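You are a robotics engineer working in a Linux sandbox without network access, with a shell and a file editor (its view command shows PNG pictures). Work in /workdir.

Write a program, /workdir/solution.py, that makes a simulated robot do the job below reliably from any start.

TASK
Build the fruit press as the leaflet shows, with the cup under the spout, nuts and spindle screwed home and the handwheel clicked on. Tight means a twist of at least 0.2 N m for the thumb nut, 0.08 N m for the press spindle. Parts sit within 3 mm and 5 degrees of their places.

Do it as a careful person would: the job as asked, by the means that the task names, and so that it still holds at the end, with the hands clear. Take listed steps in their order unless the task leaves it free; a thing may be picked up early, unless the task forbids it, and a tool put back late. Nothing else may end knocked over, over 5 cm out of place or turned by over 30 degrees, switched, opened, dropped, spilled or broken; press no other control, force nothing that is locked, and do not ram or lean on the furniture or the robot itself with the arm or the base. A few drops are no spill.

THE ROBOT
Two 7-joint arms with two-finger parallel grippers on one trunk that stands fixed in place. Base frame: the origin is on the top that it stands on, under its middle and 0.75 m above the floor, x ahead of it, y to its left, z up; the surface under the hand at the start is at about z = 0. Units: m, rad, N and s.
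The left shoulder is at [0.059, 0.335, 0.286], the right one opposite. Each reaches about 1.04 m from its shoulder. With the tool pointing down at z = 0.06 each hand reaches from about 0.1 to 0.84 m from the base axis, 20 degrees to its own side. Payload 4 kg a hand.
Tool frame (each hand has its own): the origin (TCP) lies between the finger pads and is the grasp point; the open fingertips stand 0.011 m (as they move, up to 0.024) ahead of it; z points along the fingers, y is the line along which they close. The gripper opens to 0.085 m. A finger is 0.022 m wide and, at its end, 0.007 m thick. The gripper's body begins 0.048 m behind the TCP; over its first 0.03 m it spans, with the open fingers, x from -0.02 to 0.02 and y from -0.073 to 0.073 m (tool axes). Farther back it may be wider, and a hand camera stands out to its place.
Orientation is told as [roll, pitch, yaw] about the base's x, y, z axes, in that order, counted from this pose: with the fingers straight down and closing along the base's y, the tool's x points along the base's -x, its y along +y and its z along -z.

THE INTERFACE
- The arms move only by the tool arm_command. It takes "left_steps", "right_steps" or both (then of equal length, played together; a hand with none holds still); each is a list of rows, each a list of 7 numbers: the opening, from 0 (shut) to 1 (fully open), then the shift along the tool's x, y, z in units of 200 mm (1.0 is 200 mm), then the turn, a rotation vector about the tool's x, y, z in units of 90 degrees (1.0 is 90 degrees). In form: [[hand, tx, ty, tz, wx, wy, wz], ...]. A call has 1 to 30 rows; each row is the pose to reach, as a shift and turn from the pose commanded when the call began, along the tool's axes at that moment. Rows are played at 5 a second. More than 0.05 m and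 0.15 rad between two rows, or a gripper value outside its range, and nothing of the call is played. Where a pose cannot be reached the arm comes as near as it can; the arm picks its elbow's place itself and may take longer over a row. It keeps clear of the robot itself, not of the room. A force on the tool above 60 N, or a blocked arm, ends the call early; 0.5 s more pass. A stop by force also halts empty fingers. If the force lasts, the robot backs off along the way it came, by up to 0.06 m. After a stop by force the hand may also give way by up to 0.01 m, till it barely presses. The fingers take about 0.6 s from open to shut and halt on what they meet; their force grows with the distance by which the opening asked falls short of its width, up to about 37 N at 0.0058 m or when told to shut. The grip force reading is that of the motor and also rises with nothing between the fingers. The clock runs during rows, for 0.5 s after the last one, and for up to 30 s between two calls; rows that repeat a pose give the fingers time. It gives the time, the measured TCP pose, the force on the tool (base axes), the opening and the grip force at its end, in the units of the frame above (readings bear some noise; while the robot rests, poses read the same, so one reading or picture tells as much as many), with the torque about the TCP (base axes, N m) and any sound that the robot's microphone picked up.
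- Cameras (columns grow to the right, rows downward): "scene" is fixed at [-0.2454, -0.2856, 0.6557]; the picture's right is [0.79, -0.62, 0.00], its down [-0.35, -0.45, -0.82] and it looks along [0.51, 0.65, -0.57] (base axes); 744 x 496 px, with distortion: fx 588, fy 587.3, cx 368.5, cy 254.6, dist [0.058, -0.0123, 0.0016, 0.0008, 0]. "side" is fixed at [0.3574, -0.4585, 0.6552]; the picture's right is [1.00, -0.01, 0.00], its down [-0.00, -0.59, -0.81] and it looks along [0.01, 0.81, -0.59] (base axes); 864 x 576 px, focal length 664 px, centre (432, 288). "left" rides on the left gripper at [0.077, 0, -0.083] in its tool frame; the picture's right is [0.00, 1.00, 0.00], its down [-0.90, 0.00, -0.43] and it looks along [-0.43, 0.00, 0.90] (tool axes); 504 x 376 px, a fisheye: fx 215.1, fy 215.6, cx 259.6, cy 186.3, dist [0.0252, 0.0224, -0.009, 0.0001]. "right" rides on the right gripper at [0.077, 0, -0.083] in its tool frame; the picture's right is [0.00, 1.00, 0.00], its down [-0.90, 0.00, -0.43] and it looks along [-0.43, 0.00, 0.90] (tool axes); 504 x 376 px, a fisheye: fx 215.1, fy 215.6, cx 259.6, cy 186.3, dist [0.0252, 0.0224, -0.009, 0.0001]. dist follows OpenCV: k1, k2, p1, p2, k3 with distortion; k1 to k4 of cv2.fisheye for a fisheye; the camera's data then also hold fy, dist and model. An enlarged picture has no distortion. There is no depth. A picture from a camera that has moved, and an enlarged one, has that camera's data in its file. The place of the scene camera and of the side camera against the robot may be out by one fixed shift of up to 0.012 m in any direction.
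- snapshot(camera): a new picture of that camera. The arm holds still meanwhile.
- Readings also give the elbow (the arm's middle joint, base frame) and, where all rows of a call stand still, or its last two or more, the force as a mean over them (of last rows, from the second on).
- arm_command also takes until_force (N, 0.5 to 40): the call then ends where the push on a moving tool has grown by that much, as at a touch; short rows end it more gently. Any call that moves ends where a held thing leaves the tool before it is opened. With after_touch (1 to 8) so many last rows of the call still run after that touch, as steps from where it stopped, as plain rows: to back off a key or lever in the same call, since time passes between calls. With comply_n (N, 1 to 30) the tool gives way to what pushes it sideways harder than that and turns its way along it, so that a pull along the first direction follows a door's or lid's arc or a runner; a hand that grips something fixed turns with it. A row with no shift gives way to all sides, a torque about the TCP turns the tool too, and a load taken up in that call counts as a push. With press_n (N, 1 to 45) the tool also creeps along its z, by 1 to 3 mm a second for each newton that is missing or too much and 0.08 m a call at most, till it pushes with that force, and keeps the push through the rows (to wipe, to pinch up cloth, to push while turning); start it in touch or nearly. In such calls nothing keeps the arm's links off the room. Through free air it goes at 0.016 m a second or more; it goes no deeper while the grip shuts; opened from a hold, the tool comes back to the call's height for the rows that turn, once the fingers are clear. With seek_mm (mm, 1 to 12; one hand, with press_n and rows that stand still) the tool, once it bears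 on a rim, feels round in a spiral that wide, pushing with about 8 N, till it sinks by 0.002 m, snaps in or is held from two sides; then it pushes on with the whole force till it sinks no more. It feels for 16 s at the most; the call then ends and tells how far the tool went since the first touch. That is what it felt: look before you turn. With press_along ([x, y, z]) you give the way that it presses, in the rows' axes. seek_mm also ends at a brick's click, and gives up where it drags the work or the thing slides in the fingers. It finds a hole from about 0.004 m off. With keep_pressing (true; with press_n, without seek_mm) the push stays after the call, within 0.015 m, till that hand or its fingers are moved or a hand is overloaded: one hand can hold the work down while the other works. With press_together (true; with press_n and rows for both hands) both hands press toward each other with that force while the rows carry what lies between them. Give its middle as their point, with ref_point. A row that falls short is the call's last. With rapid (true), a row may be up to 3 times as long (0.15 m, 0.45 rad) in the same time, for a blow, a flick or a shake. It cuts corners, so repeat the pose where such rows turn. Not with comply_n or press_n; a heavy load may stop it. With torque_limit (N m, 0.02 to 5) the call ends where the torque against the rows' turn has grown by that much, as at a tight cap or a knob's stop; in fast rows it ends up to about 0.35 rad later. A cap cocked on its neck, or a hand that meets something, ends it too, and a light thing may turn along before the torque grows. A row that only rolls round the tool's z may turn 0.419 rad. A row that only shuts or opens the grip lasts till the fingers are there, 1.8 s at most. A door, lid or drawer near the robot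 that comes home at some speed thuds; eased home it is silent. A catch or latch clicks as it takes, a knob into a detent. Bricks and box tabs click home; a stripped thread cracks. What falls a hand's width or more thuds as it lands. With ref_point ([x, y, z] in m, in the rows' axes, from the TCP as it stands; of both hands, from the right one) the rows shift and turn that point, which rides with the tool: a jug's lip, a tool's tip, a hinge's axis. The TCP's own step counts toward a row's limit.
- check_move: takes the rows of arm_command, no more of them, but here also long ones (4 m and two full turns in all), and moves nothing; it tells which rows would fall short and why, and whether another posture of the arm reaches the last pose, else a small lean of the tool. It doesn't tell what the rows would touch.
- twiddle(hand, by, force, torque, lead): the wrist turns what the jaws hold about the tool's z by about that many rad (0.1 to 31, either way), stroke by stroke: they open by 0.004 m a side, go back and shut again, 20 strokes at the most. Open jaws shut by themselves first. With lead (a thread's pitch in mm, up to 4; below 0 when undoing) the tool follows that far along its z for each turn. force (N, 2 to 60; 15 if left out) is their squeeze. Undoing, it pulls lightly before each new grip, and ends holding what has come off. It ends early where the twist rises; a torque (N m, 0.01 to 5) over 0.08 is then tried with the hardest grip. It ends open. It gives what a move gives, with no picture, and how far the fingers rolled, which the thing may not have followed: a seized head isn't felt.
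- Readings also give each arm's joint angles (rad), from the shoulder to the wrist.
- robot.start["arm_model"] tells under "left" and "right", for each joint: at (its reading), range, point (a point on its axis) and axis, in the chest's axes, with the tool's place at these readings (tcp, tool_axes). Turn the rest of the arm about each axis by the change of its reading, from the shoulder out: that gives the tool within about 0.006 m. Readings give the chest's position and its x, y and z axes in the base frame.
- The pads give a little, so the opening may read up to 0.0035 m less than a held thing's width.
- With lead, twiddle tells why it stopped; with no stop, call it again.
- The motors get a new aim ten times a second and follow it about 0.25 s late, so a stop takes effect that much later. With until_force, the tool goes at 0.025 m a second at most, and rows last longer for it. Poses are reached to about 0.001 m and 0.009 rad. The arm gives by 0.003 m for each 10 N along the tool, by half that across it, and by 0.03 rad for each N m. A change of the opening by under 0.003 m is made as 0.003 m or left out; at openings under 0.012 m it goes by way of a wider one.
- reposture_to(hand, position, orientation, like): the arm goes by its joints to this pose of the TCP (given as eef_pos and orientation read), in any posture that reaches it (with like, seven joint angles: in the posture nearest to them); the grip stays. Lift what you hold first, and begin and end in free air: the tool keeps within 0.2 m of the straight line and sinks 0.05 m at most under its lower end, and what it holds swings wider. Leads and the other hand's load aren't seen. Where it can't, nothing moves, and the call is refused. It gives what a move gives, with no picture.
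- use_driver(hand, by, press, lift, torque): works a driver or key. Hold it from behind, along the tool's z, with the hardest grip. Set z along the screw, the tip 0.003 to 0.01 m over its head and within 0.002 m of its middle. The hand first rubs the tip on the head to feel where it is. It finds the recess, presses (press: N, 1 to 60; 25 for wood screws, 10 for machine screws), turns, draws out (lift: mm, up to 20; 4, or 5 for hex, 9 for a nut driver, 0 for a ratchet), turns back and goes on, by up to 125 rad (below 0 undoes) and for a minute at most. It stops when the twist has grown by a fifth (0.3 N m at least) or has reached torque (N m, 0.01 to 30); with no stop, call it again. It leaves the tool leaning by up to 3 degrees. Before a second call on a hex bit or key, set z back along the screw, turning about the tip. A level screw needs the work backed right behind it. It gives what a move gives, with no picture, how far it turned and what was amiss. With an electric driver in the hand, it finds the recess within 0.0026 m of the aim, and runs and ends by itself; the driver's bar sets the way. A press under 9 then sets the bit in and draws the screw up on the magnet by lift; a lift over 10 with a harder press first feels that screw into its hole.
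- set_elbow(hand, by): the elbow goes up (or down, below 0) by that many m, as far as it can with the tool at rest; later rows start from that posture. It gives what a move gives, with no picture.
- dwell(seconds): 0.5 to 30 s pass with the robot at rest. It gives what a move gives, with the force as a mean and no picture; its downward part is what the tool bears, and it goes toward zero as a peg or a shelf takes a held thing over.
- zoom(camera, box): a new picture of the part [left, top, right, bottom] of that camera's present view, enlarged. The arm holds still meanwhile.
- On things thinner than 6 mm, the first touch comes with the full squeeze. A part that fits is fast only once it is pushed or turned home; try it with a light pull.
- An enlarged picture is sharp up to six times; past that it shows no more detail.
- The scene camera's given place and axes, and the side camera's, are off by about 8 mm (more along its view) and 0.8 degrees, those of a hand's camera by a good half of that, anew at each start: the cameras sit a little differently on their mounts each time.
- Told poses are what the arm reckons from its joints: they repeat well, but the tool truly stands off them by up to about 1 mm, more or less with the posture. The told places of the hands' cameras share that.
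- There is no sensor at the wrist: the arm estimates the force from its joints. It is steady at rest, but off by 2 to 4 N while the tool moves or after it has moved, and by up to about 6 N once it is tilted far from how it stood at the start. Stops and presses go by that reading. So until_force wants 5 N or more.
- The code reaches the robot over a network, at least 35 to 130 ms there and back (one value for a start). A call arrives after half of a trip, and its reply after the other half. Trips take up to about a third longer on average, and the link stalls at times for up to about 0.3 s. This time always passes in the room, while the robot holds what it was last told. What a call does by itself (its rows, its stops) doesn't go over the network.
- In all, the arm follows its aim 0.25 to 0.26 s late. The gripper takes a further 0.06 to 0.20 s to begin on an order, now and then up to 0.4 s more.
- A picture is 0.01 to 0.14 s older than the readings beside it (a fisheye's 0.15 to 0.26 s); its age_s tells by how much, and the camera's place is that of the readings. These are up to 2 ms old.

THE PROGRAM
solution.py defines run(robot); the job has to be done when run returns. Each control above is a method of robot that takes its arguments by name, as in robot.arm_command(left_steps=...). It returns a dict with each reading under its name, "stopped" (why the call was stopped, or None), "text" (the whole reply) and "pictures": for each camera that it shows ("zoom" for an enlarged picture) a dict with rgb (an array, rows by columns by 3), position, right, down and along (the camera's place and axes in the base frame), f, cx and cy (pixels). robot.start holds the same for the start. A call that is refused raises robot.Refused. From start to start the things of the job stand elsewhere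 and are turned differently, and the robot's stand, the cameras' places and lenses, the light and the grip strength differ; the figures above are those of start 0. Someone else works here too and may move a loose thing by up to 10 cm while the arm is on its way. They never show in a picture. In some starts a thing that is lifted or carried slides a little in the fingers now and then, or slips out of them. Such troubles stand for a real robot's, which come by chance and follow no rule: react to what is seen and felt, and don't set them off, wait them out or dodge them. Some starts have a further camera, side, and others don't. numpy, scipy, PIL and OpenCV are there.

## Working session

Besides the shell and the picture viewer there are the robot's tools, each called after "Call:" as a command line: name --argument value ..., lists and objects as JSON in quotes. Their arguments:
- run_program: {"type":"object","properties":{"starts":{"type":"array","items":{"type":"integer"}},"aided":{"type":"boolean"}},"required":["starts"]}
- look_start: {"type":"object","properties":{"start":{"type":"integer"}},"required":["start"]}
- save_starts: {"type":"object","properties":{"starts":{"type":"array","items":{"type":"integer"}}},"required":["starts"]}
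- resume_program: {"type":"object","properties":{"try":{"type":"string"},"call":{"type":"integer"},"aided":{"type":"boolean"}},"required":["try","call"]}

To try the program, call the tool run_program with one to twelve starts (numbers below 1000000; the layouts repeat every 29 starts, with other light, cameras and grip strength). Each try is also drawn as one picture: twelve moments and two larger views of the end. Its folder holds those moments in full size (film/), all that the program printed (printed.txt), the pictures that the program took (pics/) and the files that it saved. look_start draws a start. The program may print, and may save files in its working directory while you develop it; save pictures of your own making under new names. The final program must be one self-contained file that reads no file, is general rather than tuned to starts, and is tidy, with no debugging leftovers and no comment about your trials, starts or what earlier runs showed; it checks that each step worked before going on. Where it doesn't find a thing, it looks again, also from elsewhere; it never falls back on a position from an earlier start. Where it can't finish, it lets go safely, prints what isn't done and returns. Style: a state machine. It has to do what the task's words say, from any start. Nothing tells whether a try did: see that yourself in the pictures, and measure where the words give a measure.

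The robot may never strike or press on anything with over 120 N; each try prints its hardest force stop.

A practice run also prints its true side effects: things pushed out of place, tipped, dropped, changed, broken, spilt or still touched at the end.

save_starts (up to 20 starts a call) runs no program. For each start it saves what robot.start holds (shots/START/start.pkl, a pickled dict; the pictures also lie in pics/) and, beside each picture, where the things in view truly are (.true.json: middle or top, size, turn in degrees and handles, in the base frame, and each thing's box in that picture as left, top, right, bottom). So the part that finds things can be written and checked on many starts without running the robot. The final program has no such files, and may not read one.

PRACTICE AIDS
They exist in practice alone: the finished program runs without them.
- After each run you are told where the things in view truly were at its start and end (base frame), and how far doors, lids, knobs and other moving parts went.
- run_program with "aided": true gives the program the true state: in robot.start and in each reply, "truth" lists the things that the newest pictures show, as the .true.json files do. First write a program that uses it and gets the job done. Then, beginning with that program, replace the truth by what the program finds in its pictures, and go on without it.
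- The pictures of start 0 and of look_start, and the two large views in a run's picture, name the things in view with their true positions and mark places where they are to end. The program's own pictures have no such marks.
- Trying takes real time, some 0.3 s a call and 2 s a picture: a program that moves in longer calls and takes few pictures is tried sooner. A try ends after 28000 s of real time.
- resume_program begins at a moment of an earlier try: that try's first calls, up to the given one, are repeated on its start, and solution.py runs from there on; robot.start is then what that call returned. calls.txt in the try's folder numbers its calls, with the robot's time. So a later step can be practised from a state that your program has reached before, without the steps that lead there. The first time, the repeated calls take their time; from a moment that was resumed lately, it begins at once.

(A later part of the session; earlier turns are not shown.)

```bash
cd /workdir; cat src/f_parts.py src/g_search.py
```

```text
# ---------------------------------------------------------------------------------------- parts


@dataclass(eq=False)
class Pinch:
    """Where the pads meet a part: they close along the y axis of the place, and their tips pass it by up to reach."""

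    place: np.ndarray
    width: float
    play: float
    reach: float
    cost: float = 0.0

    @property
    def opening(self):
        return min(self.width + 2 * self.play, FULL_OPENING)

    def grip(self, pitch, depth):
        """The tool's pose in the part's frame."""
        return self.place @ pointing(0, pitch) @ shift(z=depth - fingertip(self.width))


@dataclass(eq=False)
class Kind:
    """A sort of thing: its shape, how often it repeats itself round its z axis, how it can lie and be held."""

    name: str
    shape: Shape
    symmetry: int
    rests: list
    pinches: list = field(default_factory=list)
    reversible: bool = False
    lookalikes: list = field(default_factory=list)

    def turns(self):
        """The changes of pose that leave it as it is."""
        ends = [np.eye(4), shift(z=2 * self.shape.centre[2]) @ OVERTURNED][:1 + self.reversible]
        return [end @ turn("z", 360 * k / self.symmetry) for end in ends for k in range(self.symmetry)]

    def resting(self, rest):
        """The pose on the table with the middle over the origin."""
        pose = rest @ shift(*-self.shape.centre)
        return raised(pose, -apply(pose, self.shape.vertices)[:, 2].min())


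ROUND = 24
UPRIGHT, ON_FACE, ON_SIDE, OVERTURNED = np.eye(4), turn("x", 90), turn("y", 90), turn("y", 180)
STAND = Kind("stand", stand_shape(), 1, [UPRIGHT])
LEAFLET = Kind("leaflet", leaflet_shape(), 1, [UPRIGHT])
RACK = Kind("rack", rack_shape(), 2, [UPRIGHT])
HOLDER = Kind("holder", collar_shape("grey", 26, 7.4, 30), ROUND, [UPRIGHT])
CUP = Kind("cup", cup_shape(), ROUND, [UPRIGHT, ON_SIDE, OVERTURNED], [Pinch(shift(z=21), 42, 9, 7)])
PAN = Kind("pan", pan_shape(), 1, [UPRIGHT],
           [Pinch(turn("z", azimuth) @ flat(60.6, 0, yaw, 18), 3.5, 2, 6.5) for azimuth in (180, 120, -120, 60, -60) for yaw in (90, -90)],
           lookalikes=[turn("z", azimuth) for azimuth in range(60, 360, 60)])
STAVE = Kind("stave", stave_shape(), 2, [UPRIGHT, ON_FACE, ON_SIDE],
             [Pinch(shift(z=60), 8, 7, 8), Pinch(flat(0, 0, 90, 60), 36, 6, 8, cost=3)], reversible=True)
HOOP = Kind("hoop", hoop_shape(), 6, [UPRIGHT], [Pinch(turn("z", 30) @ flat(42.5, 0, yaw, 13), 12, 5, 4.5) for yaw in (90, -90)])
PLUNGER = Kind("plunger", plunger_shape(), ROUND, [UPRIGHT, turn("y", 111)], [Pinch(shift(z=68), 18, 8, 7)])
YOKE = Kind("yoke", yoke_shape(), 2, [UPRIGHT], [Pinch(shift(x, 0, 10), 30, 8, 7, cost=abs(x) / 6) for x in (0, 35, -35)])
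NUT = Kind("nut", collar_shape("brass", 13.8, 4.2, 16), ROUND, [UPRIGHT, ON_SIDE], [Pinch(shift(z=8), 27.6, 8, 5)], reversible=True)
SPINDLE = Kind("spindle", spindle_shape(), ROUND, [ON_SIDE],
               [Pinch(shift(z=33.5), 28, 8, 5.5), *(Pinch(shift(z=27) @ turn("x", roll), 54, 6, 6, cost=8) for roll in (90, -90))],
               lookalikes=[shift(z=67) @ OVERTURNED])
WHEEL = Kind("handwheel", wheel_shape(), ROUND, [UPRIGHT, OVERTURNED], [Pinch(shift(z=9), 55, 9, 6)])


@dataclass(eq=False)
class Thing:
    kind: Kind
    pose: np.ndarray

    @property
    def body(self):
        return self.kind.shape, self.pose

    @property
    def middle(self):
        return apply(self.pose, self.kind.shape.centre)

    @property
    def bottom(self):
        return apply(self.pose, self.kind.shape.vertices)[:, 2].min()

    def distance_from(self, pose):
        """How far (mm and degrees) it is from a pose, or from the nearest one that looks the same."""
        shifted = norm(self.middle - apply(pose, self.kind.shape.centre))
        if self.kind.symmetry == ROUND:
            return shifted, min(angle_between((self.pose @ same)[:3, 2], pose[:3, 2]) for same in self.kind.turns[::ROUND])
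        return shifted, np.degrees(min(norm(untwist(inv(pose) @ self.pose @ same)[3:]) for same in self.kind.turns))

    def is_at(self, pose, millimetres, degrees):
        return bool(np.less(self.distance_from(pose), (millimetres, degrees)).all())


@dataclass(eq=False)
class Step:
    """One step of the leaflet: a part's place on a base thing, and how it gets there.

    The part is let down from the hover height, after a look at the base within the focus radius. One
    that has to be screwed or pressed home first comes to rest by its perch above the place. One whose
    grip would get in the way is let go by its drop above it.
    """

    name: str
    kind: Kind
    base: Kind
    place: np.ndarray
    hover: float
    focus: float
    perch: float = 0.0
    lead: float = 0.0
    torque: float = 0.0
    drop: float = 0.0
    part: Thing = None
    done: bool = False
    attempts: int = 0
    failures: list = field(default_factory=list)


def leaflet_steps():
    """The staves by the posts come first, while they can be held by their edges."""
    slots = [turn("z", azimuth) @ flat(STAVE_RADIUS, 0, 90, 4) for azimuth in (90, -90, 150, -150, 30, -30)]
    return [
        Step("cup", CUP, STAND, shift(SEAT_X, 0, 14), 10, 70),
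        Step("pan", PAN, STAND, shift(z=PLATFORM), 14, 100),
        *(Step(f"stave {number}", STAVE, PAN, slot, 22, 55) for number, slot in enumerate(slots, 1)),
        Step("hoop", HOOP, PAN, shift(z=61), 19, 85, drop=5.5),
        Step("plunger", PLUNGER, HOOP, shift(z=-45), 68, 75),
        Step("yoke", YOKE, STAND, flat(0, 0, 90, POST_TOP), 42, 130),
        *(Step(f"thumb nut {number}", NUT, YOKE, shift(x, 0, 16), 28, 70, 8.4, 1.25, 0.3) for number, x in ((1, POST_Y), (2, -POST_Y))),
        Step("spindle", SPINDLE, YOKE, shift(z=-5.5), 36, 70, 12.2, 3.0, 0.15),
        Step("handwheel", WHEEL, YOKE, shift(z=36), 22, 90, 2.8),
    ]


# --------------------------------------------------------------------------------------- search

ON_TABLE = (8, 8, 0.5, 0.1, 0.1, 6)
CONVINCING, PLAIN = 0.55, 0.8


def grid(middle, radius, step):
    """Points on a level disc."""
    ticks = np.arange(-radius, radius + step / 2, step)
    offsets = np.stack(np.meshgrid(ticks, ticks, 0.0), -1).reshape(-1, 3)
    return middle + offsets[norm(offsets, axis=1) <= radius]


def tint_around(shape, views, places):
    """The share of a shape's tint in the pictures about each place."""
    total, count = np.zeros((2, len(places)))
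    for view in views:
        pixels = view.project(places)
        shown = view.inside(pixels, 0)
        if shown.any():
            size = int(min(1.2 * shape.radius * view.scale_at(places[shown].mean(0)), 400)) + 1
            columns, rows = np.int32(pixels[shown]).T
            total[shown] += cv2.blur(np.float32(view.tinted(shape.tints[0])), (size, size))[rows, columns]
            count[shown] += 1
    return total / np.maximum(count, 1)


def tint_share(shape, pose, views, others):
    """How much of what the views show of a shape has its tint."""
    points, tinted = apply(pose, shape.inner), []
    for view in views:
        shown = points[view.shows(points) & ~hidden(points, view.eye, [view.gripper, *others])]
        tinted.extend(view.tinted(shape.tints[0])[tuple(np.int32(view.project(shown)).T[::-1])])
    return sum(tinted) / max(len(tinted), 10)


def judge(shape, pose, views, doubt, reaches, others, plane=np.eye(4)):
    """Fits a shape to the views; returns how well they show it by its edges and its tint, and its pose."""
    views = [view for view in views if view.shows(apply(pose, shape.inner)).sum() > 10]
    if not views:
        return 0.0, pose
    pose, share = fit(shape, pose, views, doubt, reaches, others, plane)
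    return share * np.sqrt(min(tint_share(shape, pose, views, others) / 0.75, 1)), pose


def exposure(shape, pose, views, others):
    """How much of a shape the views have in sight."""
    points = apply(pose, shape.edges[::3, :3])
    return np.any([view.shows(points) & ~hidden(points, view.eye, [view.gripper, *others]) for view in views], 0).mean()


def likely_poses(shape, views, places, attitudes, slack, apart):
    """The few places and attitudes, no two alike, at which the views best show a shape's edges."""
    attitudes, found = np.array(attitudes), []
    support = edge_support(shape, views, places, attitudes @ shift(*-shape.centre), slack)
    while len(found) < 6 and support.size and support.max() > 0.4:
        k, at = np.unravel_index(support.argmax(), support.shape)
        found.append(shift(*places[at]) @ attitudes[k] @ shift(*-shape.centre))
        alike = (attitudes * attitudes[k]).sum((1, 2)) > 2 + 2 * np.cos(np.radians(25))
        support[np.ix_(alike, norm(places - places[at], axis=1) < apart)] = 0
    return found


def poses_near(kind, pose, views, plane):
    """Likely poses of a thing that has shifted and turned a little within a plane."""
    axes, shape = frame(axes=plane[:3, :3]), kind.shape
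    spins = kind.symmetry == ROUND and abs(pose[:3, 2] @ plane[:3, 2]) > 0.99
    angles = [0] if spins else np.linspace(-24, 24, 2 * int(shape.radius / 6) + 3)
    attitudes = [axes @ turn("z", angle) @ axes.T @ frame(axes=pose[:3, :3]) for angle in angles]
    return likely_poses(shape, views, apply(pose, shape.centre) + apply(axes, grid(0, 21, 1.5)), attitudes, 1.3, 4)


def on_map(view, image, z):
    """A picture, as it falls on the map's cells at a height; 0 outside it."""
    lens = np.array([[view.focal, 0, view.middle[0]], [0, view.focal, view.middle[1]], [0, 0, 1]])
    cells = np.array([[0, MAP_CELL, MAP_ORIGIN[0]], [MAP_CELL, 0, MAP_ORIGIN[1]], [0, 0, z], [0, 0, 1]])
    return cv2.warpPerspective(np.uint8(image), lens @ inv(view.camera)[:3] @ cells, MAP_SIZE[::-1], flags=cv2.INTER_NEAREST | cv2.WARP_INVERSE_MAP)


class Table:
    """What is known of the table: the things on it, its walls, and the heights of whatever else stands there."""

    ROBOT_ROWS, TALLEST = int((140 - MAP_ORIGIN[0]) / MAP_CELL), 160

    def __init__(self):
        self.things, self.refuted = [], []
        self.corner, self.wood = np.zeros(2), np.zeros(MAP_SIZE, int)
        self.clutter = np.full(MAP_SIZE, 260, np.float32)
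        self.clutter[:self.ROBOT_ROWS] = 0

    def all(self, kind):
        return [thing for thing in self.things if thing.kind is kind]

    def around(self, thing, distance=60):
        """The bodies of the other things that are near a thing."""
        return [other.body for other in self.things if other is not thing
                and norm((other.middle - thing.middle)[:2]) < other.kind.shape.radius + thing.kind.shape.radius + distance]

    def heights(self, without=()):
        return np.maximum(self.clutter, height_map([(CLAMP, shift()), *(thing.body for thing in self.things if thing not in without)]))

    def find_walls(self, views):
        """The walls stand where the wood ends, ahead and on the left."""
        self.wood += sum(np.array([0, -1, 1])[on_map(view, 1 + view.tinted("wood"), 0)] for view in views)
        cells = np.argwhere(cv2.morphologyEx(np.uint8(self.wood > 0), cv2.MORPH_OPEN, np.ones((15, 15))))
        if len(cells):
            self.corner = MAP_ORIGIN + MAP_CELL * cells.max(0) - 5

    def find_leaflets(self, views):
        """A leaflet stands where no view shows wood within its footprint, and some show wood before and beside it."""
        bare = functools.reduce(np.maximum, (on_map(view, view.tinted("wood"), 0) for view in views))
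        pattern = np.ones((50, 190), np.float32)
        pattern[10:, 10:-10] = -0.7
        scores = cv2.filter2D(np.float32(bare), -1, pattern / (pattern > 0).sum(), anchor=(95, 10), borderType=cv2.BORDER_CONSTANT)
        scores[cells_of(self.corner - 120)[0]:] = 0
        while scores.max() > 0.55:
            row, column = np.unravel_index(scores.argmax(), MAP_SIZE)
            scores[:, max(column - 170, 0):column + 170] = 0
            self.things.append(Thing(LEAFLET, shift(*MAP_ORIGIN + MAP_CELL * np.array([row - 1, column]))))

    def map_clutter(self, views):
        """Keeps as clutter the space through which no view sees the table or a known thing."""
        beyond, bodies = np.ones(MAP_SIZE, bool), [thing.body for thing in self.things]
        beyond[tuple(slice(cell) for cell in cells_of(self.corner - 10))] = False
        verdicts = []
        for view in views:
            pixels = np.stack(np.meshgrid(*map(np.arange, view.rgb.shape[1::-1])), -1)
            rays = np.dstack([(pixels - view.middle) / view.focal, np.ones(pixels.shape[:2])]) @ view.camera[:3, :3].T
            ground = view.eye - rays * view.eye[2] / rays[..., 2:]
            clear = view.tinted("wood") | beyond[cells_of(ground)] | ndimage.maximum_filter(view.silhouette(bodies), 15)
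            verdicts.append((1 + clear) * ~view.silhouette([view.gripper]))
        self.clutter[:] = 0
        for z in range(10, self.TALLEST + 1, 10):
            taken = functools.reduce(np.maximum, (on_map(view, verdict, z) for view, verdict in zip(views, verdicts))) == 1
            self.clutter[cv2.morphologyEx(np.uint8(taken), cv2.MORPH_OPEN, np.ones((3, 3))) > 0] = z + 10 if z < self.TALLEST else 2 * z
        self.clutter[:self.ROBOT_ROWS] = 0

    def search(self, kind, rest, views, middle, radius):
        """Where a thing may lie on the table within a radius, clear of the known things: pairs of merit and thing."""
        shape, lying = kind.shape, kind.resting(rest)
        slack = float(np.clip(shape.radius / 18, 2.2, 9))
        places = grid(np.r_[middle[:2], apply(lying, shape.centre)[2]], radius, 1.3 * slack)
        places = places[(height_map([thing.body for thing in self.things])[cells_of(places)] == 0) & (places[:, :2] < self.corner - 15).all(1)]
        fill = (height_map([(shape, lying)])[cells_of(grid(0, 0.68 * shape.radius, 2))] > 0).mean()
        places = places[tint_around(shape, views, places) > 0.45 * fill]
        period = 360 / kind.symmetry if abs(rest[2, 2]) > 0.99 else 360
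        yaws = np.linspace(0, period, int(np.radians(period) * shape.radius / (2.4 * slack)) + 1, endpoint=False)
        found = []
        for pose in likely_poses(shape, views, places, [turn("z", yaw) @ rest for yaw in yaws], slack, 7 * slack):
            others = self.around(Thing(kind, pose))
            merit, pose = judge(shape, pose, views, ON_TABLE, [reach for reach in (14, 8, 5, 3, 2) if reach < 2.5 * slack], others)
            found.append((merit * min(exposure(shape, pose, views, others) / 0.7, 1), Thing(kind, pose)))
        return found

    def adopt(self, matches):
        """Adds the best of some matches to the known things if it convinces; returns whether it does.

        A match counts for less each time that a closer look has refuted it.
        """
        def trust(match):
            merit, thing = match
            return merit - 0.12 * sum(other.kind is thing.kind and thing.is_at(other.pose, 8, 20) for other in self.refuted)

        best = max(matches, key=trust, default=None)
        if not best or trust(best) < CONVINCING:
            return False
        self.things.append(best[1])
        return True
```

```bash
cd /workdir; cat src/h_plan.py; cat x2.py; cat src_run.py build.py
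```

```text
# ------------------------------------------------------------------------------------- planning


@dataclass(eq=False)
class Transfer:
    """How one hand takes a part from a source pose to a goal pose; the grip is the tool's pose in the part's frame."""

    cost: float
    side: str
    pinch: Pinch
    grip: np.ndarray
    source: np.ndarray
    goal: np.ndarray
    final: bool = True


class Planner:
    """Chooses hand and grip for a part, with the other arm parked."""

    PITCHES, STEEPEST, BACK_OFF = range(-144, 145, 12), 64, 30.0
    EASY, DEAREST = 24.0, 60.0

    def __init__(self, table, part, failures=()):
        self.table, self.kind, self.failures = table, part.kind, failures
        self.space = Space(table.heights(without=[part]), table.corner, dict.fromkeys(SHOULDERS, PARKED))
        self.costs = {}

    def alike(self, pose):
        """The poses that look the same; those of a round part begin with its y axis level."""
        if self.kind.symmetry == ROUND and abs(pose[2, 2]) < 0.99:
            pose = pose @ turn("z", np.degrees(np.arctan2(pose[2, 1], pose[2, 0])))
        return [pose @ same for same in self.kind.turns]

    def takes(self, pinch, pitch, poses):
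        """The poses in which this grip comes from above, with what its lean costs and how deep the fingers may go."""
        found = []
        for pose in poses:
            lean = (pose @ pinch.place @ pointing(0, pitch))[2]
            if -lean[2] > np.cos(np.radians(self.STEEPEST)) and abs(lean[1]) < 0.6:
                room = lean[3] - 11 * abs(lean[0]) - (pinch.opening / 2 + 8) * abs(lean[1]) - Thing(self.kind, pose).bottom - 2
                depth = min(pinch.reach, room / -lean[2])
                if depth > -6:
                    found.append((np.arccos(min(-lean[2], 1)) ** 2 * 8 + 12 * abs(lean[1]) + (pinch.reach - depth) / 4, depth, pose))
        return [take for take in found if take[0] < min(cost for cost, _, _ in found) + 1.5]

    def effort(self, side, tool, opening):
        """What it costs an arm to bring its hand to a pose from above."""
        key = side, opening, tool.round(1).tobytes()
        if key not in self.costs:
            skin, cost = hand_skin(opening), 0.0
            for pose in (tool, raised(tool @ shift(z=-self.BACK_OFF), 60)):
                found = self.space.around(apply(pose, skin)) > -3 and self.space.reach(side, pose, skin)
                if not found or found[1] < -3:
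                    cost = np.inf
                    break
                cost += 0.7 * strain(found[0]) + 0.15 * abs(found[0][6]) + max(10 - found[1], 0) ** 2 / 8
            self.costs[key] = cost
        return self.costs[key]

    def direct(self, source, goal):
        """The best transfer between two poses, or None."""
        ends, grips, best = (self.alike(source), self.alike(goal)), [], None
        for pinch in self.kind.pinches:
            for pitch in self.PITCHES:
                takes = [self.takes(pinch, pitch, poses) for poses in ends]
                if all(takes):
                    grip = pinch.grip(pitch, min(depth for end in takes for _, depth, _ in end))
                    sight = (takes[1][0][2] @ grip)[2, :3] @ CAMERA_MOUNT[:3, 3] / norm(CAMERA_MOUNT[:3, 3])
                    cost = pinch.cost + sum(min(take[0] for take in end) for end in takes) + 8 * max(0.7 - sight, 0)
                    grips.append((cost, pinch, grip, takes))
        for least, pinch, grip, takes in sorted(grips, key=lambda option: option[0]):
            for side in SHOULDERS:
                cost, poses = least + 4 * sum(failed.side == side and failed.pinch is pinch for failed in self.failures), []
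                for end in takes:
                    if cost < (best.cost if best else self.DEAREST):
                        effort, pose = min(((self.effort(side, pose @ grip, pinch.opening), pose) for _, _, pose in end), key=lambda option: option[0])
                        cost, poses = cost + effort, [*poses, pose]
                if cost < (best.cost if best else self.DEAREST):
                    best = Transfer(cost, side, pinch, grip, *poses)
        return best

    def best(self, source, goal):
        """A direct transfer, unless one by way of the table is much easier."""
        direct = self.direct(source, goal)
        if direct and direct.cost < self.EASY:
            return direct
        return min(filter(None, (direct, self.relay(source, goal))), key=lambda transfer: transfer.cost, default=None)

    def free_spots(self, near):
        """Places on the table with room around them, near ones first."""
        points = grid(np.r_[near[:2], 0], 450, 15)
        points = points[points[:, 0] > 170]
        rooms = cv2.distanceTransform(np.uint8(self.space.field[0] > 0), cv2.DIST_L2, 5)[cells_of(points)] * MAP_CELL
        rooms = np.minimum(rooms, (self.table.corner - points[:, :2]).min(1) - 60) - self.kind.shape.radius
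        spots = []
        for k in np.argsort(norm(points[:, :2] - near[:2], axis=1) - 5 * rooms.clip(None, 60)):
            if rooms[k] > 12 and all(norm(points[k] - spot) > 90 for spot in spots):
                spots.append(points[k])
        return spots[:8]

    def stops(self, spot):
        """The poses in which the part may rest at a spot."""
        for rest in self.kind.rests:
            level = abs(rest[2, 2]) > 0.99
            for yaw in np.arange(0, 360 / self.kind.symmetry if level else 360, 30 if level else 45):
                yield flat(*spot[:2], yaw) @ self.kind.resting(rest)

    def aside(self, transfer, hold, near):
        """Where a part that is in the hand can be put down, or None."""
        skin, options = hand_skin(transfer.pinch.opening), []
        for spot in self.free_spots(near):
            for pose in (pose for stop in self.stops(spot) for pose in self.alike(stop)):
                tool = pose @ inv(hold)
                if -tool[2, 2] > np.cos(np.radians(self.STEEPEST + 8)) and apply(tool, skin)[:, 2].min() > 0:
                    options.append((self.effort(transfer.side, tool, transfer.pinch.opening) + 8 * (1 + tool[2, 2]), pose))
            if any(cost < self.EASY for cost, _ in options):
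                break
        cost, pose = min(options, key=lambda option: option[0], default=(np.inf, None))
        return pose if cost < self.DEAREST else None

    def relay(self, source, goal):
        """The first of two transfers by way of the table; failing that, one that turns the part nearer to upright."""
        options = []
        for spot in self.free_spots((source[:3, 3] + goal[:3, 3]) / 2):
            for stop in self.stops(spot):
                second = self.direct(stop, goal)
                first = (second or stop[2, 2] > source[2, 2] + 0.5) and self.direct(source, stop)
                if first:
                    options.append(replace(first, cost=first.cost + (second.cost if second else self.DEAREST) + 3, final=False))
            if any(option.cost < self.EASY + 6 for option in options):
                break
        return min(options, key=lambda option: option.cost, default=None)


# ---- development logging (not part of the final program)
import pickle, time, os, sys, traceback, warnings
warnings.filterwarnings('ignore', 'Gimbal')
np.set_printoptions(precision=1, suppress=True, linewidth=220)
LOG = dict(n=0, views=[], t=0.0, b=None, truth=None, calls=0, lines=[])
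def say(*a):
    LOG['lines'].append(f"[{LOG['t']:.0f} c{LOG['calls']} cpu{time.process_time():.0f}] " + ' '.join(str(x) for x in a))
    with open('log.txt', 'a') as f: f.write(LOG['lines'][-1] + '\n')
def show(T): return np.r_[T[:3, 3], np.degrees(Rotation.from_matrix(T[:3, :3]).as_euler('xyz'))]
def diff(A, B):
    d = untwist(inv(A) @ B); return np.r_[d[:3], np.degrees(d[3:])]
def pack(v): return dict(tool=v.tool, gap=v.gap, focal=v.focal, middle=v.middle, side=v.side, png=cv2.imencode('.jpg', v.rgb, [1, 96, cv2.IMWRITE_JPEG_SAMPLING_FACTOR, cv2.IMWRITE_JPEG_SAMPLING_FACTOR_444])[1])
def draw(v, items, others=(), reach=1):
    im = np.ascontiguousarray(v.rgb[..., ::-1]).copy()
    for shape, pose in items:
        m = Matches(v, shape, pose, reach, [*others, v.gripper]); ok = m.agreeing(pose)
        for u, k in zip(v.project(apply(pose, m.points)), ok): cv2.circle(im, tuple(int(a) for a in np.round(u * 16)), 14, (0, 255, 0) if k else (255, 0, 255), -1, cv2.LINE_AA, 4)
    return im
def snapshot_state(b):
    return dict(things=[(t.kind.name, t.pose) for t in b.table.things], corner=b.table.corner, err={s: h.lens.error.copy() for s, h in b.hands.items()},
                joints={s: h.joints for s, h in b.hands.items()}, t=LOG['t'], calls=LOG['calls'])
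class Spy:
    def __init__(s, robot): s.r = robot; s.start = robot.start; s.Refused = robot.Refused
    def __getattr__(s, name):
        def call(**k):
            LOG['calls'] += 1
            try: r = getattr(s.r, name)(**k)
            except s.r.Refused as e: say('  REFUSED', name, str(e)[:200], np.round(LOG['b'].hand.joints, 2).tolist(), np.round(k.get('like', 0), 2).tolist()); raise
            LOG['t'] = r.get('time_s', LOG['t'])
            if 'seek_mm' in k: say('  SEEK', r['text'].split('time_s')[0][:300].replace('\n', ' '))
            if r.get('stopped') or r.get('heard'): say('  stop', name, (r.get('stopped') or '')[:90], 'heard', r.get('heard'))
            return r
        return call
_zoom = Hand.zoom
def zoom(s, box):
    v = _zoom(s, box); v.side = s.side; v.n = LOG['n'] = LOG['n'] + 1; LOG['last'] = v
    with open('views.pkl', 'ab') as f: pickle.dump(dict(pack(v), n=v.n, state=snapshot_state(LOG['b'])), f)
    return v
Hand.zoom = zoom
_measure = Builder.measure
def measure(s, thing, *a, **k):
    before = thing.pose; LOG['merits'] = []; r = _measure(s, thing, *a, **k); v = LOG['last']; m = LOG['merits']
    say(f'  v{v.n}', 'base' if a[0] is STEADY else 'held' if a[0] is IN_HAND else 'measure', thing.kind.name, 'OK' if r else 'FAIL', '%.2f' % m[0], '(%.2f of %d)' % (max(m[1:]), len(m) - 1) if m[1:] else '', 'd', diff(before, thing.pose), '->', show(thing.pose))
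    cv2.imwrite(f'v{v.n:03d}.jpg', draw(v, [thing.body], s.table.around(thing)))
    return r
Builder.measure = measure
_judge = judge
def judge(*a, **k):
    r = _judge(*a, **k); LOG.setdefault('merits', []).append(r[0]); return r
_adopt = Table.adopt
def adopt(s, matches):
    r = _adopt(s, matches); m = sorted(matches, key=lambda m: -m[0])
    say('  adopt', r, *((m[0][1].kind.name, '%.2f' % m[0][0], show(m[0][1].pose), 'next', ['%.2f' % k for k, t in m if norm(t.middle - m[0][1].middle) > 15][:2]) if m else ()))
    return r
Table.adopt = adopt
def wrap_state(name):
    f = getattr(Builder, name)
    def g(s):
        say(name.upper(), s.step.name if s.step else '', s.hand.side)
        try: r = f(s)
        except Exception as e: say('  EXC', type(e).__name__, e); raise
        if name == 'choose' and r is State.APPROACH:
            t = s.transfer; lean = lambda P: round(np.degrees(np.arccos(min(1, -(P @ t.grip)[2, 2]))))
            say('  plan', s.step.name, t.side, 'cost %.1f' % t.cost, 'w', t.pinch.width, 'lean', lean(t.source), lean(t.goal), 'RELAY' if s.place is None else '', show(t.source), show(t.goal))
        if name == 'calibrate': say('  lens', *[h.lens.error * [1, 1, 1, 1e3, 1e3, 1e3] for h in s.hands.values()], show(s.table.all(STAND)[0].pose), s.table.corner)
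        if name in ('take_stock', 'search'): pickle.dump(dict(snapshot_state(s), clutter=s.table.clutter.astype(np.uint16), lens={k: h.lens.data for k, h in s.hands.items()}), open(f'table{LOG["n"]}.pkl', 'wb'))
        return r
    setattr(Builder, name, g)
for _s in State: wrap_state(_s.name.lower())
def run(robot):
    b = LOG['b'] = Builder(Spy(robot))
    try: b.run()
    except Exception: say(traceback.format_exc()); print(traceback.format_exc()[-600:])
    say('END', *[f'\n    {t.kind.name} {show(t.pose)}' for t in b.table.things])

def run(robot):
    Builder(robot).run()
import glob,sys
src=''.join(open(f).read() for f in sorted(glob.glob('/workdir/src/*.py')))
open('/workdir/core.py','w').write(src)
extra=''.join('\n'+open(f).read() for f in sys.argv[1:])
open('/workdir/solution.py','w').write(src.rstrip('\n')+'\n'+extra)
print(len(src.splitlines()),'lines')
```

```bash
cd /workdir; cat src/i_builder.py
```

```text
# -------------------------------------------------------------------------------- state machine

LOOKOUTS = [("left", 440, 100), ("left", 255, 290), ("left", 440, 500), ("left", 255, 700), ("right", 255, -80), ("right", 440, -300), ("right", 255, -520)]
INVENTORY = [PAN, RACK, *[STAVE] * 6, YOKE, HOOP, PLUNGER, HOLDER, CUP, WHEEL, NUT, NUT, SPINDLE]
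COARSE, FINE = (6, 4, 3, 2, 1.5, 1, 0.7), (3, 2, 1.5, 1, 0.7)
LEVEL, STEADY = (5, 5, 0.6, 0.1, 0.1, 4), (1.5, 1.5, 0.4, 0.05, 0.05, 1)
LOOSE, IN_HAND = (3, 3, 2, 3, 3, 3), (1.5, 1.5, 0.5, 0.8, 0.8, 2.5)
ATTEMPTS = 10


class State(Enum):
    SURVEY = auto()
    CALIBRATE = auto()
    TAKE_STOCK = auto()
    CHOOSE = auto()
    SEARCH = auto()
    APPROACH = auto()
    GRIP = auto()
    CARRY = auto()
    SEAT = auto()
    PUT_DOWN = auto()
    CHECK = auto()
    SCREW = auto()
    PRESS = auto()
    RECOVER = auto()
    FINISH = auto()


class Builder:
    """The state machine: each state is the method of its name, which returns the next state."""

    def __init__(self, robot):
        self.robot, self.table, self.steps = robot, Table(), leaflet_steps()
        self.hands = {side: Hand(robot, side) for side in SHOULDERS}
        self.hand, self.parked = self.hands["left"], set()
        self.scans, self.lost = [], []
        self.step = self.part = self.transfer = self.place = self.hold = self.first_hold = None

    def run(self):
        state, setbacks = State.SURVEY, 0
        while state:
            try:
                state = getattr(self, state.name.lower())()
            except (Setback, self.robot.Refused) as setback:
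                print(f"{state.name.lower()}: {setback}")
                setbacks += 1
                if state is State.FINISH:
                    break
                if isinstance(setback, Slipped):
                    self.let_slip()
                state = State.RECOVER if setbacks < 4 * ATTEMPTS else State.FINISH
        undone = [step.name for step in self.steps if not step.done]
        print("Not done: " + ", ".join(undone) if undone else "The fruit press is built.")

    # Moving

    def space(self):
        held = [self.part] if self.hand.held_width else []
        return Space(self.table.heights(without=held), self.table.corner, {side: hand.joints for side, hand in self.hands.items()})

    def skin(self):
        skin = hand_skin(self.hand.gap)
        return np.r_[skin, apply(self.hold, self.part.kind.shape.skin)] if self.hand.held_width else skin

    def travel(self, joints, space):
        hand = self.hand
        route = next(space.routes(hand.side, hand.joints, joints, self.skin()), None)
        if route is None:
            raise Setback("there is no clear way for the arm")
        self.parked.discard(hand.side)
        rise, postures = route
        if rise:
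            hand.move(raised(hand.aim, rise), settle=0)
        for station in postures:
            start = hand.joints
            pieces = int((abs(station - start) / (0.9, 0.9, 0.9, 0.9, 0.9, 0.9, 2.5)).max()) + 1
            for piece in range(1, pieces + 1):
                hand.swing(start + (station - start) * piece / pieces)
        if abs(postures[-1] - joints).max() > 0.01:
            hand.move(forward(hand.side, joints)[2])

    def go(self, tool):
        space = self.space()
        found = space.reach(self.hand.side, tool, self.skin())
        if not found or found[1] < -3:
            raise Setback("the hand has no room where it is to go")
        self.travel(found[0], space)

    def park(self, side):
        if side not in self.parked:
            self.hand = self.hands[side]
            self.travel(PARKED, self.space())
            self.parked.add(side)

    def use(self, side):
        """Works with one hand from now on, with the other arm out of its way."""
        self.park("right" if side == "left" else "left")
        self.hand = self.hands[side]
        return self.hand

    def best_of(self, tools, sides, opening):
        """Of some tool poses with their costs, the one that an arm takes most easily: cost, side and joints."""
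        space, options = self.space(), []
        space.postures = dict.fromkeys(SHOULDERS, PARKED)
        for side in sides:
            for cost, tool in tools:
                found = space.reach(side, tool, hand_skin(opening))
                if found and found[1] > 3:
                    options.append((cost + strain(found[0]) - min(found[1], 20) + 2 * (side != self.hand.side), side, found[0]))
        return min(options, key=lambda option: option[0], default=None)

    def face(self, point, yaw, distance, sides):
        """Points a hand's camera at a point from one side; returns whether it could."""
        tools = []
        for pitch in (0, 12, -12, 24):
            camera = pointing(yaw, pitch) @ CAMERA_MOUNT
            tools.append((abs(pitch) / 6, shift(*point) @ frame(axes=camera[:3, :3]) @ shift(z=-distance) @ inv(CAMERA_MOUNT)))
        best = self.best_of(tools, sides, FULL_OPENING)
        if best:
            self.use(best[1])
            self.travel(best[2], self.space())
        return bool(best)

    # Seeing

    def scan(self):
        """Pictures the whole table from above."""
        self.scans = []
        for side, x, y in LOOKOUTS:
            camera = pointing(180, (440 - x) / 20) @ CAMERA_MOUNT
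            camera[:3, 3] = x, y, 650 - x / 4
            if y < self.table.corner[1] - 110:
                self.use(side)
                self.go(camera @ inv(CAMERA_MOUNT))
                self.scans.append(self.hand.look_about())
                self.table.find_walls(self.scans[-1])

    def discover(self, kind, rests):
        """Adds the best match for a kind in the scans to the known things; returns whether there was one."""
        found = [match for views in self.scans for rest in rests for match in self.table.search(kind, rest, views, (340, views[0].eye[1]), 420)]
        return self.table.adopt(found)

    def measure(self, thing, doubt, reaches, view=None, plane=np.eye(4)):
        """Looks at a thing and corrects its pose; returns whether it is there."""
        shape, others = thing.kind.shape, self.table.around(thing)
        views = [view or self.hand.look(thing.middle, shape.radius + reaches[0] + 10)]

        def better(match, poses, margin):
            rivals = [judge(shape, pose, views, doubt, FINE, others, plane) for pose in poses]
            return max([match, *rivals], key=lambda rival: rival[0] - margin * (rival is not match))

        match = judge(shape, thing.pose, views, doubt, reaches, others, plane)
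        if match[0] < PLAIN:
            match = better(match, poses_near(thing.kind, thing.pose, views, plane), 0.08)
        if reaches is COARSE:
            match = better(match, [match[1] @ change for change in thing.kind.lookalikes], 0.04)
        if match[0] > CONVINCING:
            thing.pose = match[1]
        return match[0] > CONVINCING

    def measure_held(self):
        """Sees how the part sits in the fingers, where it can only slide and turn between the pads."""
        tool, part = self.hand.tool, self.part
        for _ in range(3):
            view = self.hand.look(apply(tool @ self.hold, part.kind.shape.centre), part.kind.shape.radius + 14)
            part.pose = tool @ self.first_hold
            self.measure(part, IN_HAND, FINE, view, tool @ turn("x", 90))
            self.hold = inv(tool) @ part.pose
            if part.is_at(tool @ self.first_hold, 2.5, 3):
                break
            self.first_hold = self.hold

    def measure_base(self):
        """Looks at where the step's part is to go, and moves all that is built by what the picture corrects."""
        base, stand = self.base(), self.table.all(STAND)[0]
        if self.hand.held_width:
            self.part.pose = self.hand.tool @ self.hold
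        self.move_built(flat(*stand.pose[:2, 3], yaw_of(stand.pose)) @ inv(stand.pose))
        place, before = apply(base.pose @ self.step.place, (0, 0, 0)), base.pose
        seen = self.measure(base, STEADY, FINE, self.hand.look(np.r_[place[:2], (place[2] + before[2, 3]) / 2 + 10], self.step.focus))
        change, base.pose = base.pose @ inv(before), before
        self.move_built(change)
        return seen

    def move_built(self, change):
        for thing in self.built():
            thing.pose = change @ thing.pose

    def built(self):
        return self.table.all(STAND) + [step.part for step in self.steps if step.part]

    def base(self):
        return next(thing for thing in self.built() if thing.kind is self.step.base)

    def goal(self):
        """Where the held part is to come to rest."""
        return self.transfer.goal if self.place is None else self.base().pose @ self.place

    def lose(self, thing):
        self.table.things.remove(thing)
        self.lost.append(thing)
        return State.SEARCH

    def complete(self, how):
        step = self.step
        step.done, step.part.pose = True, self.base().pose @ step.place
        print(f"{step.name}: {how}")
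        return State.CHOOSE

    def let_slip(self):
        self.hand.held_width, self.part.pose = None, self.hand.tool @ self.hold
        self.lose(self.part)

    # The states

    def survey(self):
        self.table.find_walls([self.hand.look(apply(self.hand.tool @ CAMERA_MOUNT, (0, 0, 100)), 110)])
        self.scan()
        self.table.things = []
        self.table.find_leaflets(sum(self.scans, []))
        if not self.discover(STAND, STAND.rests):
            raise Setback("the stand is not to be seen")
        self.table.map_clutter(sum(self.scans, []))
        return State.CALIBRATE

    def calibrate(self):
        stand = self.table.all(STAND)[0]
        for side in ("right", "left"):
            hand, views, finger_views = self.use(side), [], []
            for yaw, distance, opening in ((60, 330, 85), (140, 410, 50), (220, 330, 20), (300, 410, 85)):
                hand.set_opening(opening)
                if self.face(apply(stand.pose, (15, 0, 60)), bearing(side, stand.pose) + yaw, distance, [side]):
                    views.append(hand.look(stand.middle, 150))
                finger_views.append(hand.look(apply(hand.tool, (11, 0, 0)), opening / 2 + 22))
            pose = calibrate(hand.lens, finger_views, stand.kind.shape, stand.pose, views)
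            if len(views) > 2:
                stand.pose = pose
        return State.TAKE_STOCK

    def take_stock(self):
        self.table.things = self.table.all(STAND)
        self.table.find_leaflets(sum(self.scans, []))
        for kind in INVENTORY:
            if kind is STAVE and self.table.all(RACK):
                self.table.things.append(Thing(STAVE, self.table.all(RACK)[0].pose @ RACK_SLOTS[len(self.table.all(STAVE))]))
            elif not self.discover(kind, kind.rests[:1]) and kind.pinches:
                self.lost.append(Thing(kind, self.table.all(STAND)[0].pose))
        self.table.map_clutter(sum(self.scans, []))
        return State.CHOOSE

    def choose(self):
        if self.lost:
            return State.SEARCH
        step = self.step = next((step for step in self.steps if not step.done), None)
        if step is None or step.attempts > ATTEMPTS:
            return State.FINISH
        goal = raised(self.base().pose @ step.place, step.perch)
        loose = [thing for thing in self.table.all(step.kind) if thing not in self.built()]
        step.part = step.part or next((thing for thing in loose if thing.is_at(goal, 2.6, 4.5)), None)
        if step.part and not step.perch:
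            return self.complete("in place")
        step.attempts += 1
        if step.part:
            return State.SCREW if step.lead else State.PRESS
        if not loose:
            self.lost.append(Thing(step.kind, goal))
            return State.SEARCH
        for part in sorted(loose, key=lambda thing: (abs(thing.pose[2, 2]) > 0.9, norm(thing.middle - goal[:3, 3]))):
            self.transfer = Planner(self.table, part, step.failures).best(part.pose, goal)
            if self.transfer:
                self.part, part.pose = part, self.transfer.source
                self.place = inv(self.base().pose) @ self.transfer.goal if self.transfer.final else None
                return State.APPROACH
        raise Setback(f"no hand can take the {step.kind.name} to its place")

    def search(self):
        thing = self.lost[0]
        kind, point = thing.kind, np.r_[thing.middle[:2], 20]
        print(f"looking for the {kind.name}")
        views, found = [], []
        for yaw in (60, 180, 300):
            if self.face(point, bearing(self.hand.side, thing.pose) + yaw, 420, SHOULDERS):
                views.append(self.hand.look(point, 190))
        found = [match for rest in kind.rests for match in self.table.search(kind, rest, views, point, 220)]
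        if not self.table.adopt(found):
            self.scan()
            self.discover(kind, kind.rests)
        self.lost.remove(thing)
        return State.CHOOSE

    def approach(self):
        hand, part = self.use(self.transfer.side), self.part
        hand.set_opening(self.transfer.pinch.opening)
        ready = part.pose @ self.transfer.grip @ shift(z=-Planner.BACK_OFF)
        self.go(raised(ready, max(25, 125 - ready[2, 3])))
        if not self.measure(part, LEVEL if part.bottom < 4 else LOOSE, COARSE):
            self.table.refuted.append(part)
            return self.lose(part)
        return State.GRIP if part.is_at(self.transfer.source, 6, 8) else State.CHOOSE

    def grip(self):
        hand, part, pinch, grip = self.hand, self.part, self.transfer.pinch, self.transfer.grip
        ready = grip @ shift(z=-Planner.BACK_OFF)
        hand.home_in(part.pose @ ready)
        if not self.measure(part, LEVEL if part.bottom < 4 else LOOSE, FINE):
            hand.rise(50)
            return self.lose(part)
        if not part.is_at(self.transfer.source, 8, 10):
            hand.rise(50)
            return State.CHOOSE
        hand.home_in(part.pose @ ready)
        hand.feel(hand.aim @ shift(z=Planner.BACK_OFF))
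        if norm(hand.tool[:3, 3] - (part.pose @ grip)[:3, 3]) > 4:
            raise Setback(f"the fingers met something on their way round the {part.kind.name}")
        hand.set_opening(0)
        if not hand.holds(pinch.width):
            hand.set_opening(pinch.opening)
            raise Setback(f"the fingers did not close on the {part.kind.name}")
        hand.held_width = hand.gap
        self.hold = self.first_hold = twist(untwist(inv(hand.tool) @ part.pose @ grip) * (1, 0, 1, 0, 1, 0)) @ inv(grip)
        hand.rise(35)
        return State.CARRY

    def carry(self):
        self.measure_held()
        self.go(raised(self.goal(), 25 if self.place is None else self.step.hover - self.step.perch + 30) @ inv(self.hold))
        return State.PUT_DOWN if self.place is None else State.SEAT

    def seat(self):
        hand, step = self.hand, self.step
        hover = step.hover - step.perch

        def shortfall():
            return (hand.tool @ self.hold)[2, 3] - self.goal()[2, 3] - step.drop

        if not self.measure_base():
            raise Setback(f"the {step.base.name} is not where it was")
        for attempt in range(3):
            self.measure_held()
            hand.home_in(raised(self.goal(), hover) @ inv(self.hold))
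            self.measure_base()
            self.measure_held()
            hand.home_in(raised(self.goal(), hover) @ inv(self.hold))
            hand.feel(raised(hand.aim, (step.drop or -3) - hover), force=8, pace=3)
            if attempt and shortfall() > 2.5:
                hand.play([hand.aim] * 4, press_n=8, seek_mm=4, press_along=(-hand.aim[2, :3]).tolist())
            if shortfall() < 2.5:
                return State.CHECK
            hand.rise(hover - step.drop - shortfall() + 5)
        raise Setback(f"the {step.name} does not go into its place")

    def put_down(self):
        self.measure_held()
        if not self.hand.feel(raised(self.goal(), 12) @ inv(self.hold)):
            self.hand.feel(raised(self.hand.aim, -17), force=6, pace=2.5)
        return State.CHECK

    def check(self):
        hand, part = self.hand, self.part
        part.pose = raised(hand.tool @ self.hold, 0 if self.place is None else -self.step.drop)
        hand.set_opening(self.transfer.pinch.opening)
        hand.rise(45)
        return State.CHOOSE if self.measure(part, LOOSE, COARSE) else self.lose(part)

    def screw(self):
        step, part = self.step, self.step.part
        pinch = part.kind.pinches[0]
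        height = pinch.grip(0, pinch.reach)[2, 3]

        def over(side, lift=0.0):
            """The tool at the end of a stroke."""
            return shift(*part.middle[:2], part.bottom + height + lift) @ pointing(bearing(side, part.pose) + 90)

        options = [self.best_of([(0, over(side, 45))], [side], pinch.opening) for side in SHOULDERS]
        if not any(options):
            raise Setback(f"no hand reaches the {step.name}")
        _, side, joints = min(filter(None, options), key=lambda option: option[0])
        hand = self.use(side)
        hand.set_opening(pinch.opening)
        self.travel(joints, self.space())
        self.measure_base()
        if not self.measure(part, LOOSE, FINE):
            step.part = None
            return self.lose(part)
        hand.home_in(over(side, 22))
        self.measure(part, LOOSE, FINE)
        hand.home_in(over(side))
        tight = False
        for _ in range(int(2 * step.perch / step.lead) + 8):
            hand.play([over(side) @ turn("z", roll) for roll in (*np.linspace(0, -180, 9), -180)])
            tight = hand.call("twiddle", hand=side, by=np.pi, lead=step.lead, torque=step.torque)
            hand.opening = hand.gap
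            self.measure(part, (0.3, 0.3, 3, 0.3, 0.3, 0.1), FINE)
            if tight:
                break
        hand.rise(45)
        self.measure_base()
        self.measure(part, LOOSE, FINE)
        if not tight or part.distance_from(self.base().pose @ step.place)[0] > 2.5:
            raise Setback(f"the {step.name} is not home and tight")
        return self.complete("screwed home")

    def press(self):
        step, part = self.step, self.step.part
        cap = apply(part.pose, (0, 0, 18 + fingertip(0)))
        best = self.best_of([(0, shift(*cap) @ shift(z=35) @ pointing(yaw)) for yaw in range(0, 360, 30)], SHOULDERS, 0)
        if not best:
            raise Setback(f"no hand reaches the {step.name}")
        hand = self.use(best[1])
        self.travel(best[2], self.space())
        hand.set_opening(0)
        hand.home_in(frame(cap + (0, 0, 8), hand.aim[:3, :3]))
        hand.feel(raised(hand.aim, -14), force=8, pace=3)
        hand.play([hand.aim] * 12, press_n=min(30 + 3 * step.attempts, 45))
        clicked = bool(hand.reply.get("heard"))
        hand.rise(40)
        hand.set_opening(FULL_OPENING)
        self.measure_base()
        if not self.measure(part, LOOSE, FINE):
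            step.part = None
            return self.lose(part)
        if not part.is_at(self.base().pose @ step.place, 3.5 if clicked else 1.2, 5):
            raise Setback(f"the {step.name} has not clicked on")
        return self.complete("clicked on")

    def recover(self):
        hand = self.hand
        hand.rise(25 if hand.held_width else 40)
        if self.transfer:
            self.step.failures.append(self.transfer)
        if not hand.held_width:
            return State.CHOOSE if self.table.all(STAND) else State.SURVEY
        self.transfer.goal, self.place = Planner(self.table, self.part).aside(self.transfer, self.hold, hand.tool[:3, 3]), None
        if self.transfer.goal is None:
            self.transfer.goal = self.transfer.source
        return State.CARRY

    def finish(self):
        for side in (self.hand.side, *SHOULDERS):
            self.park(side)
        return None
```

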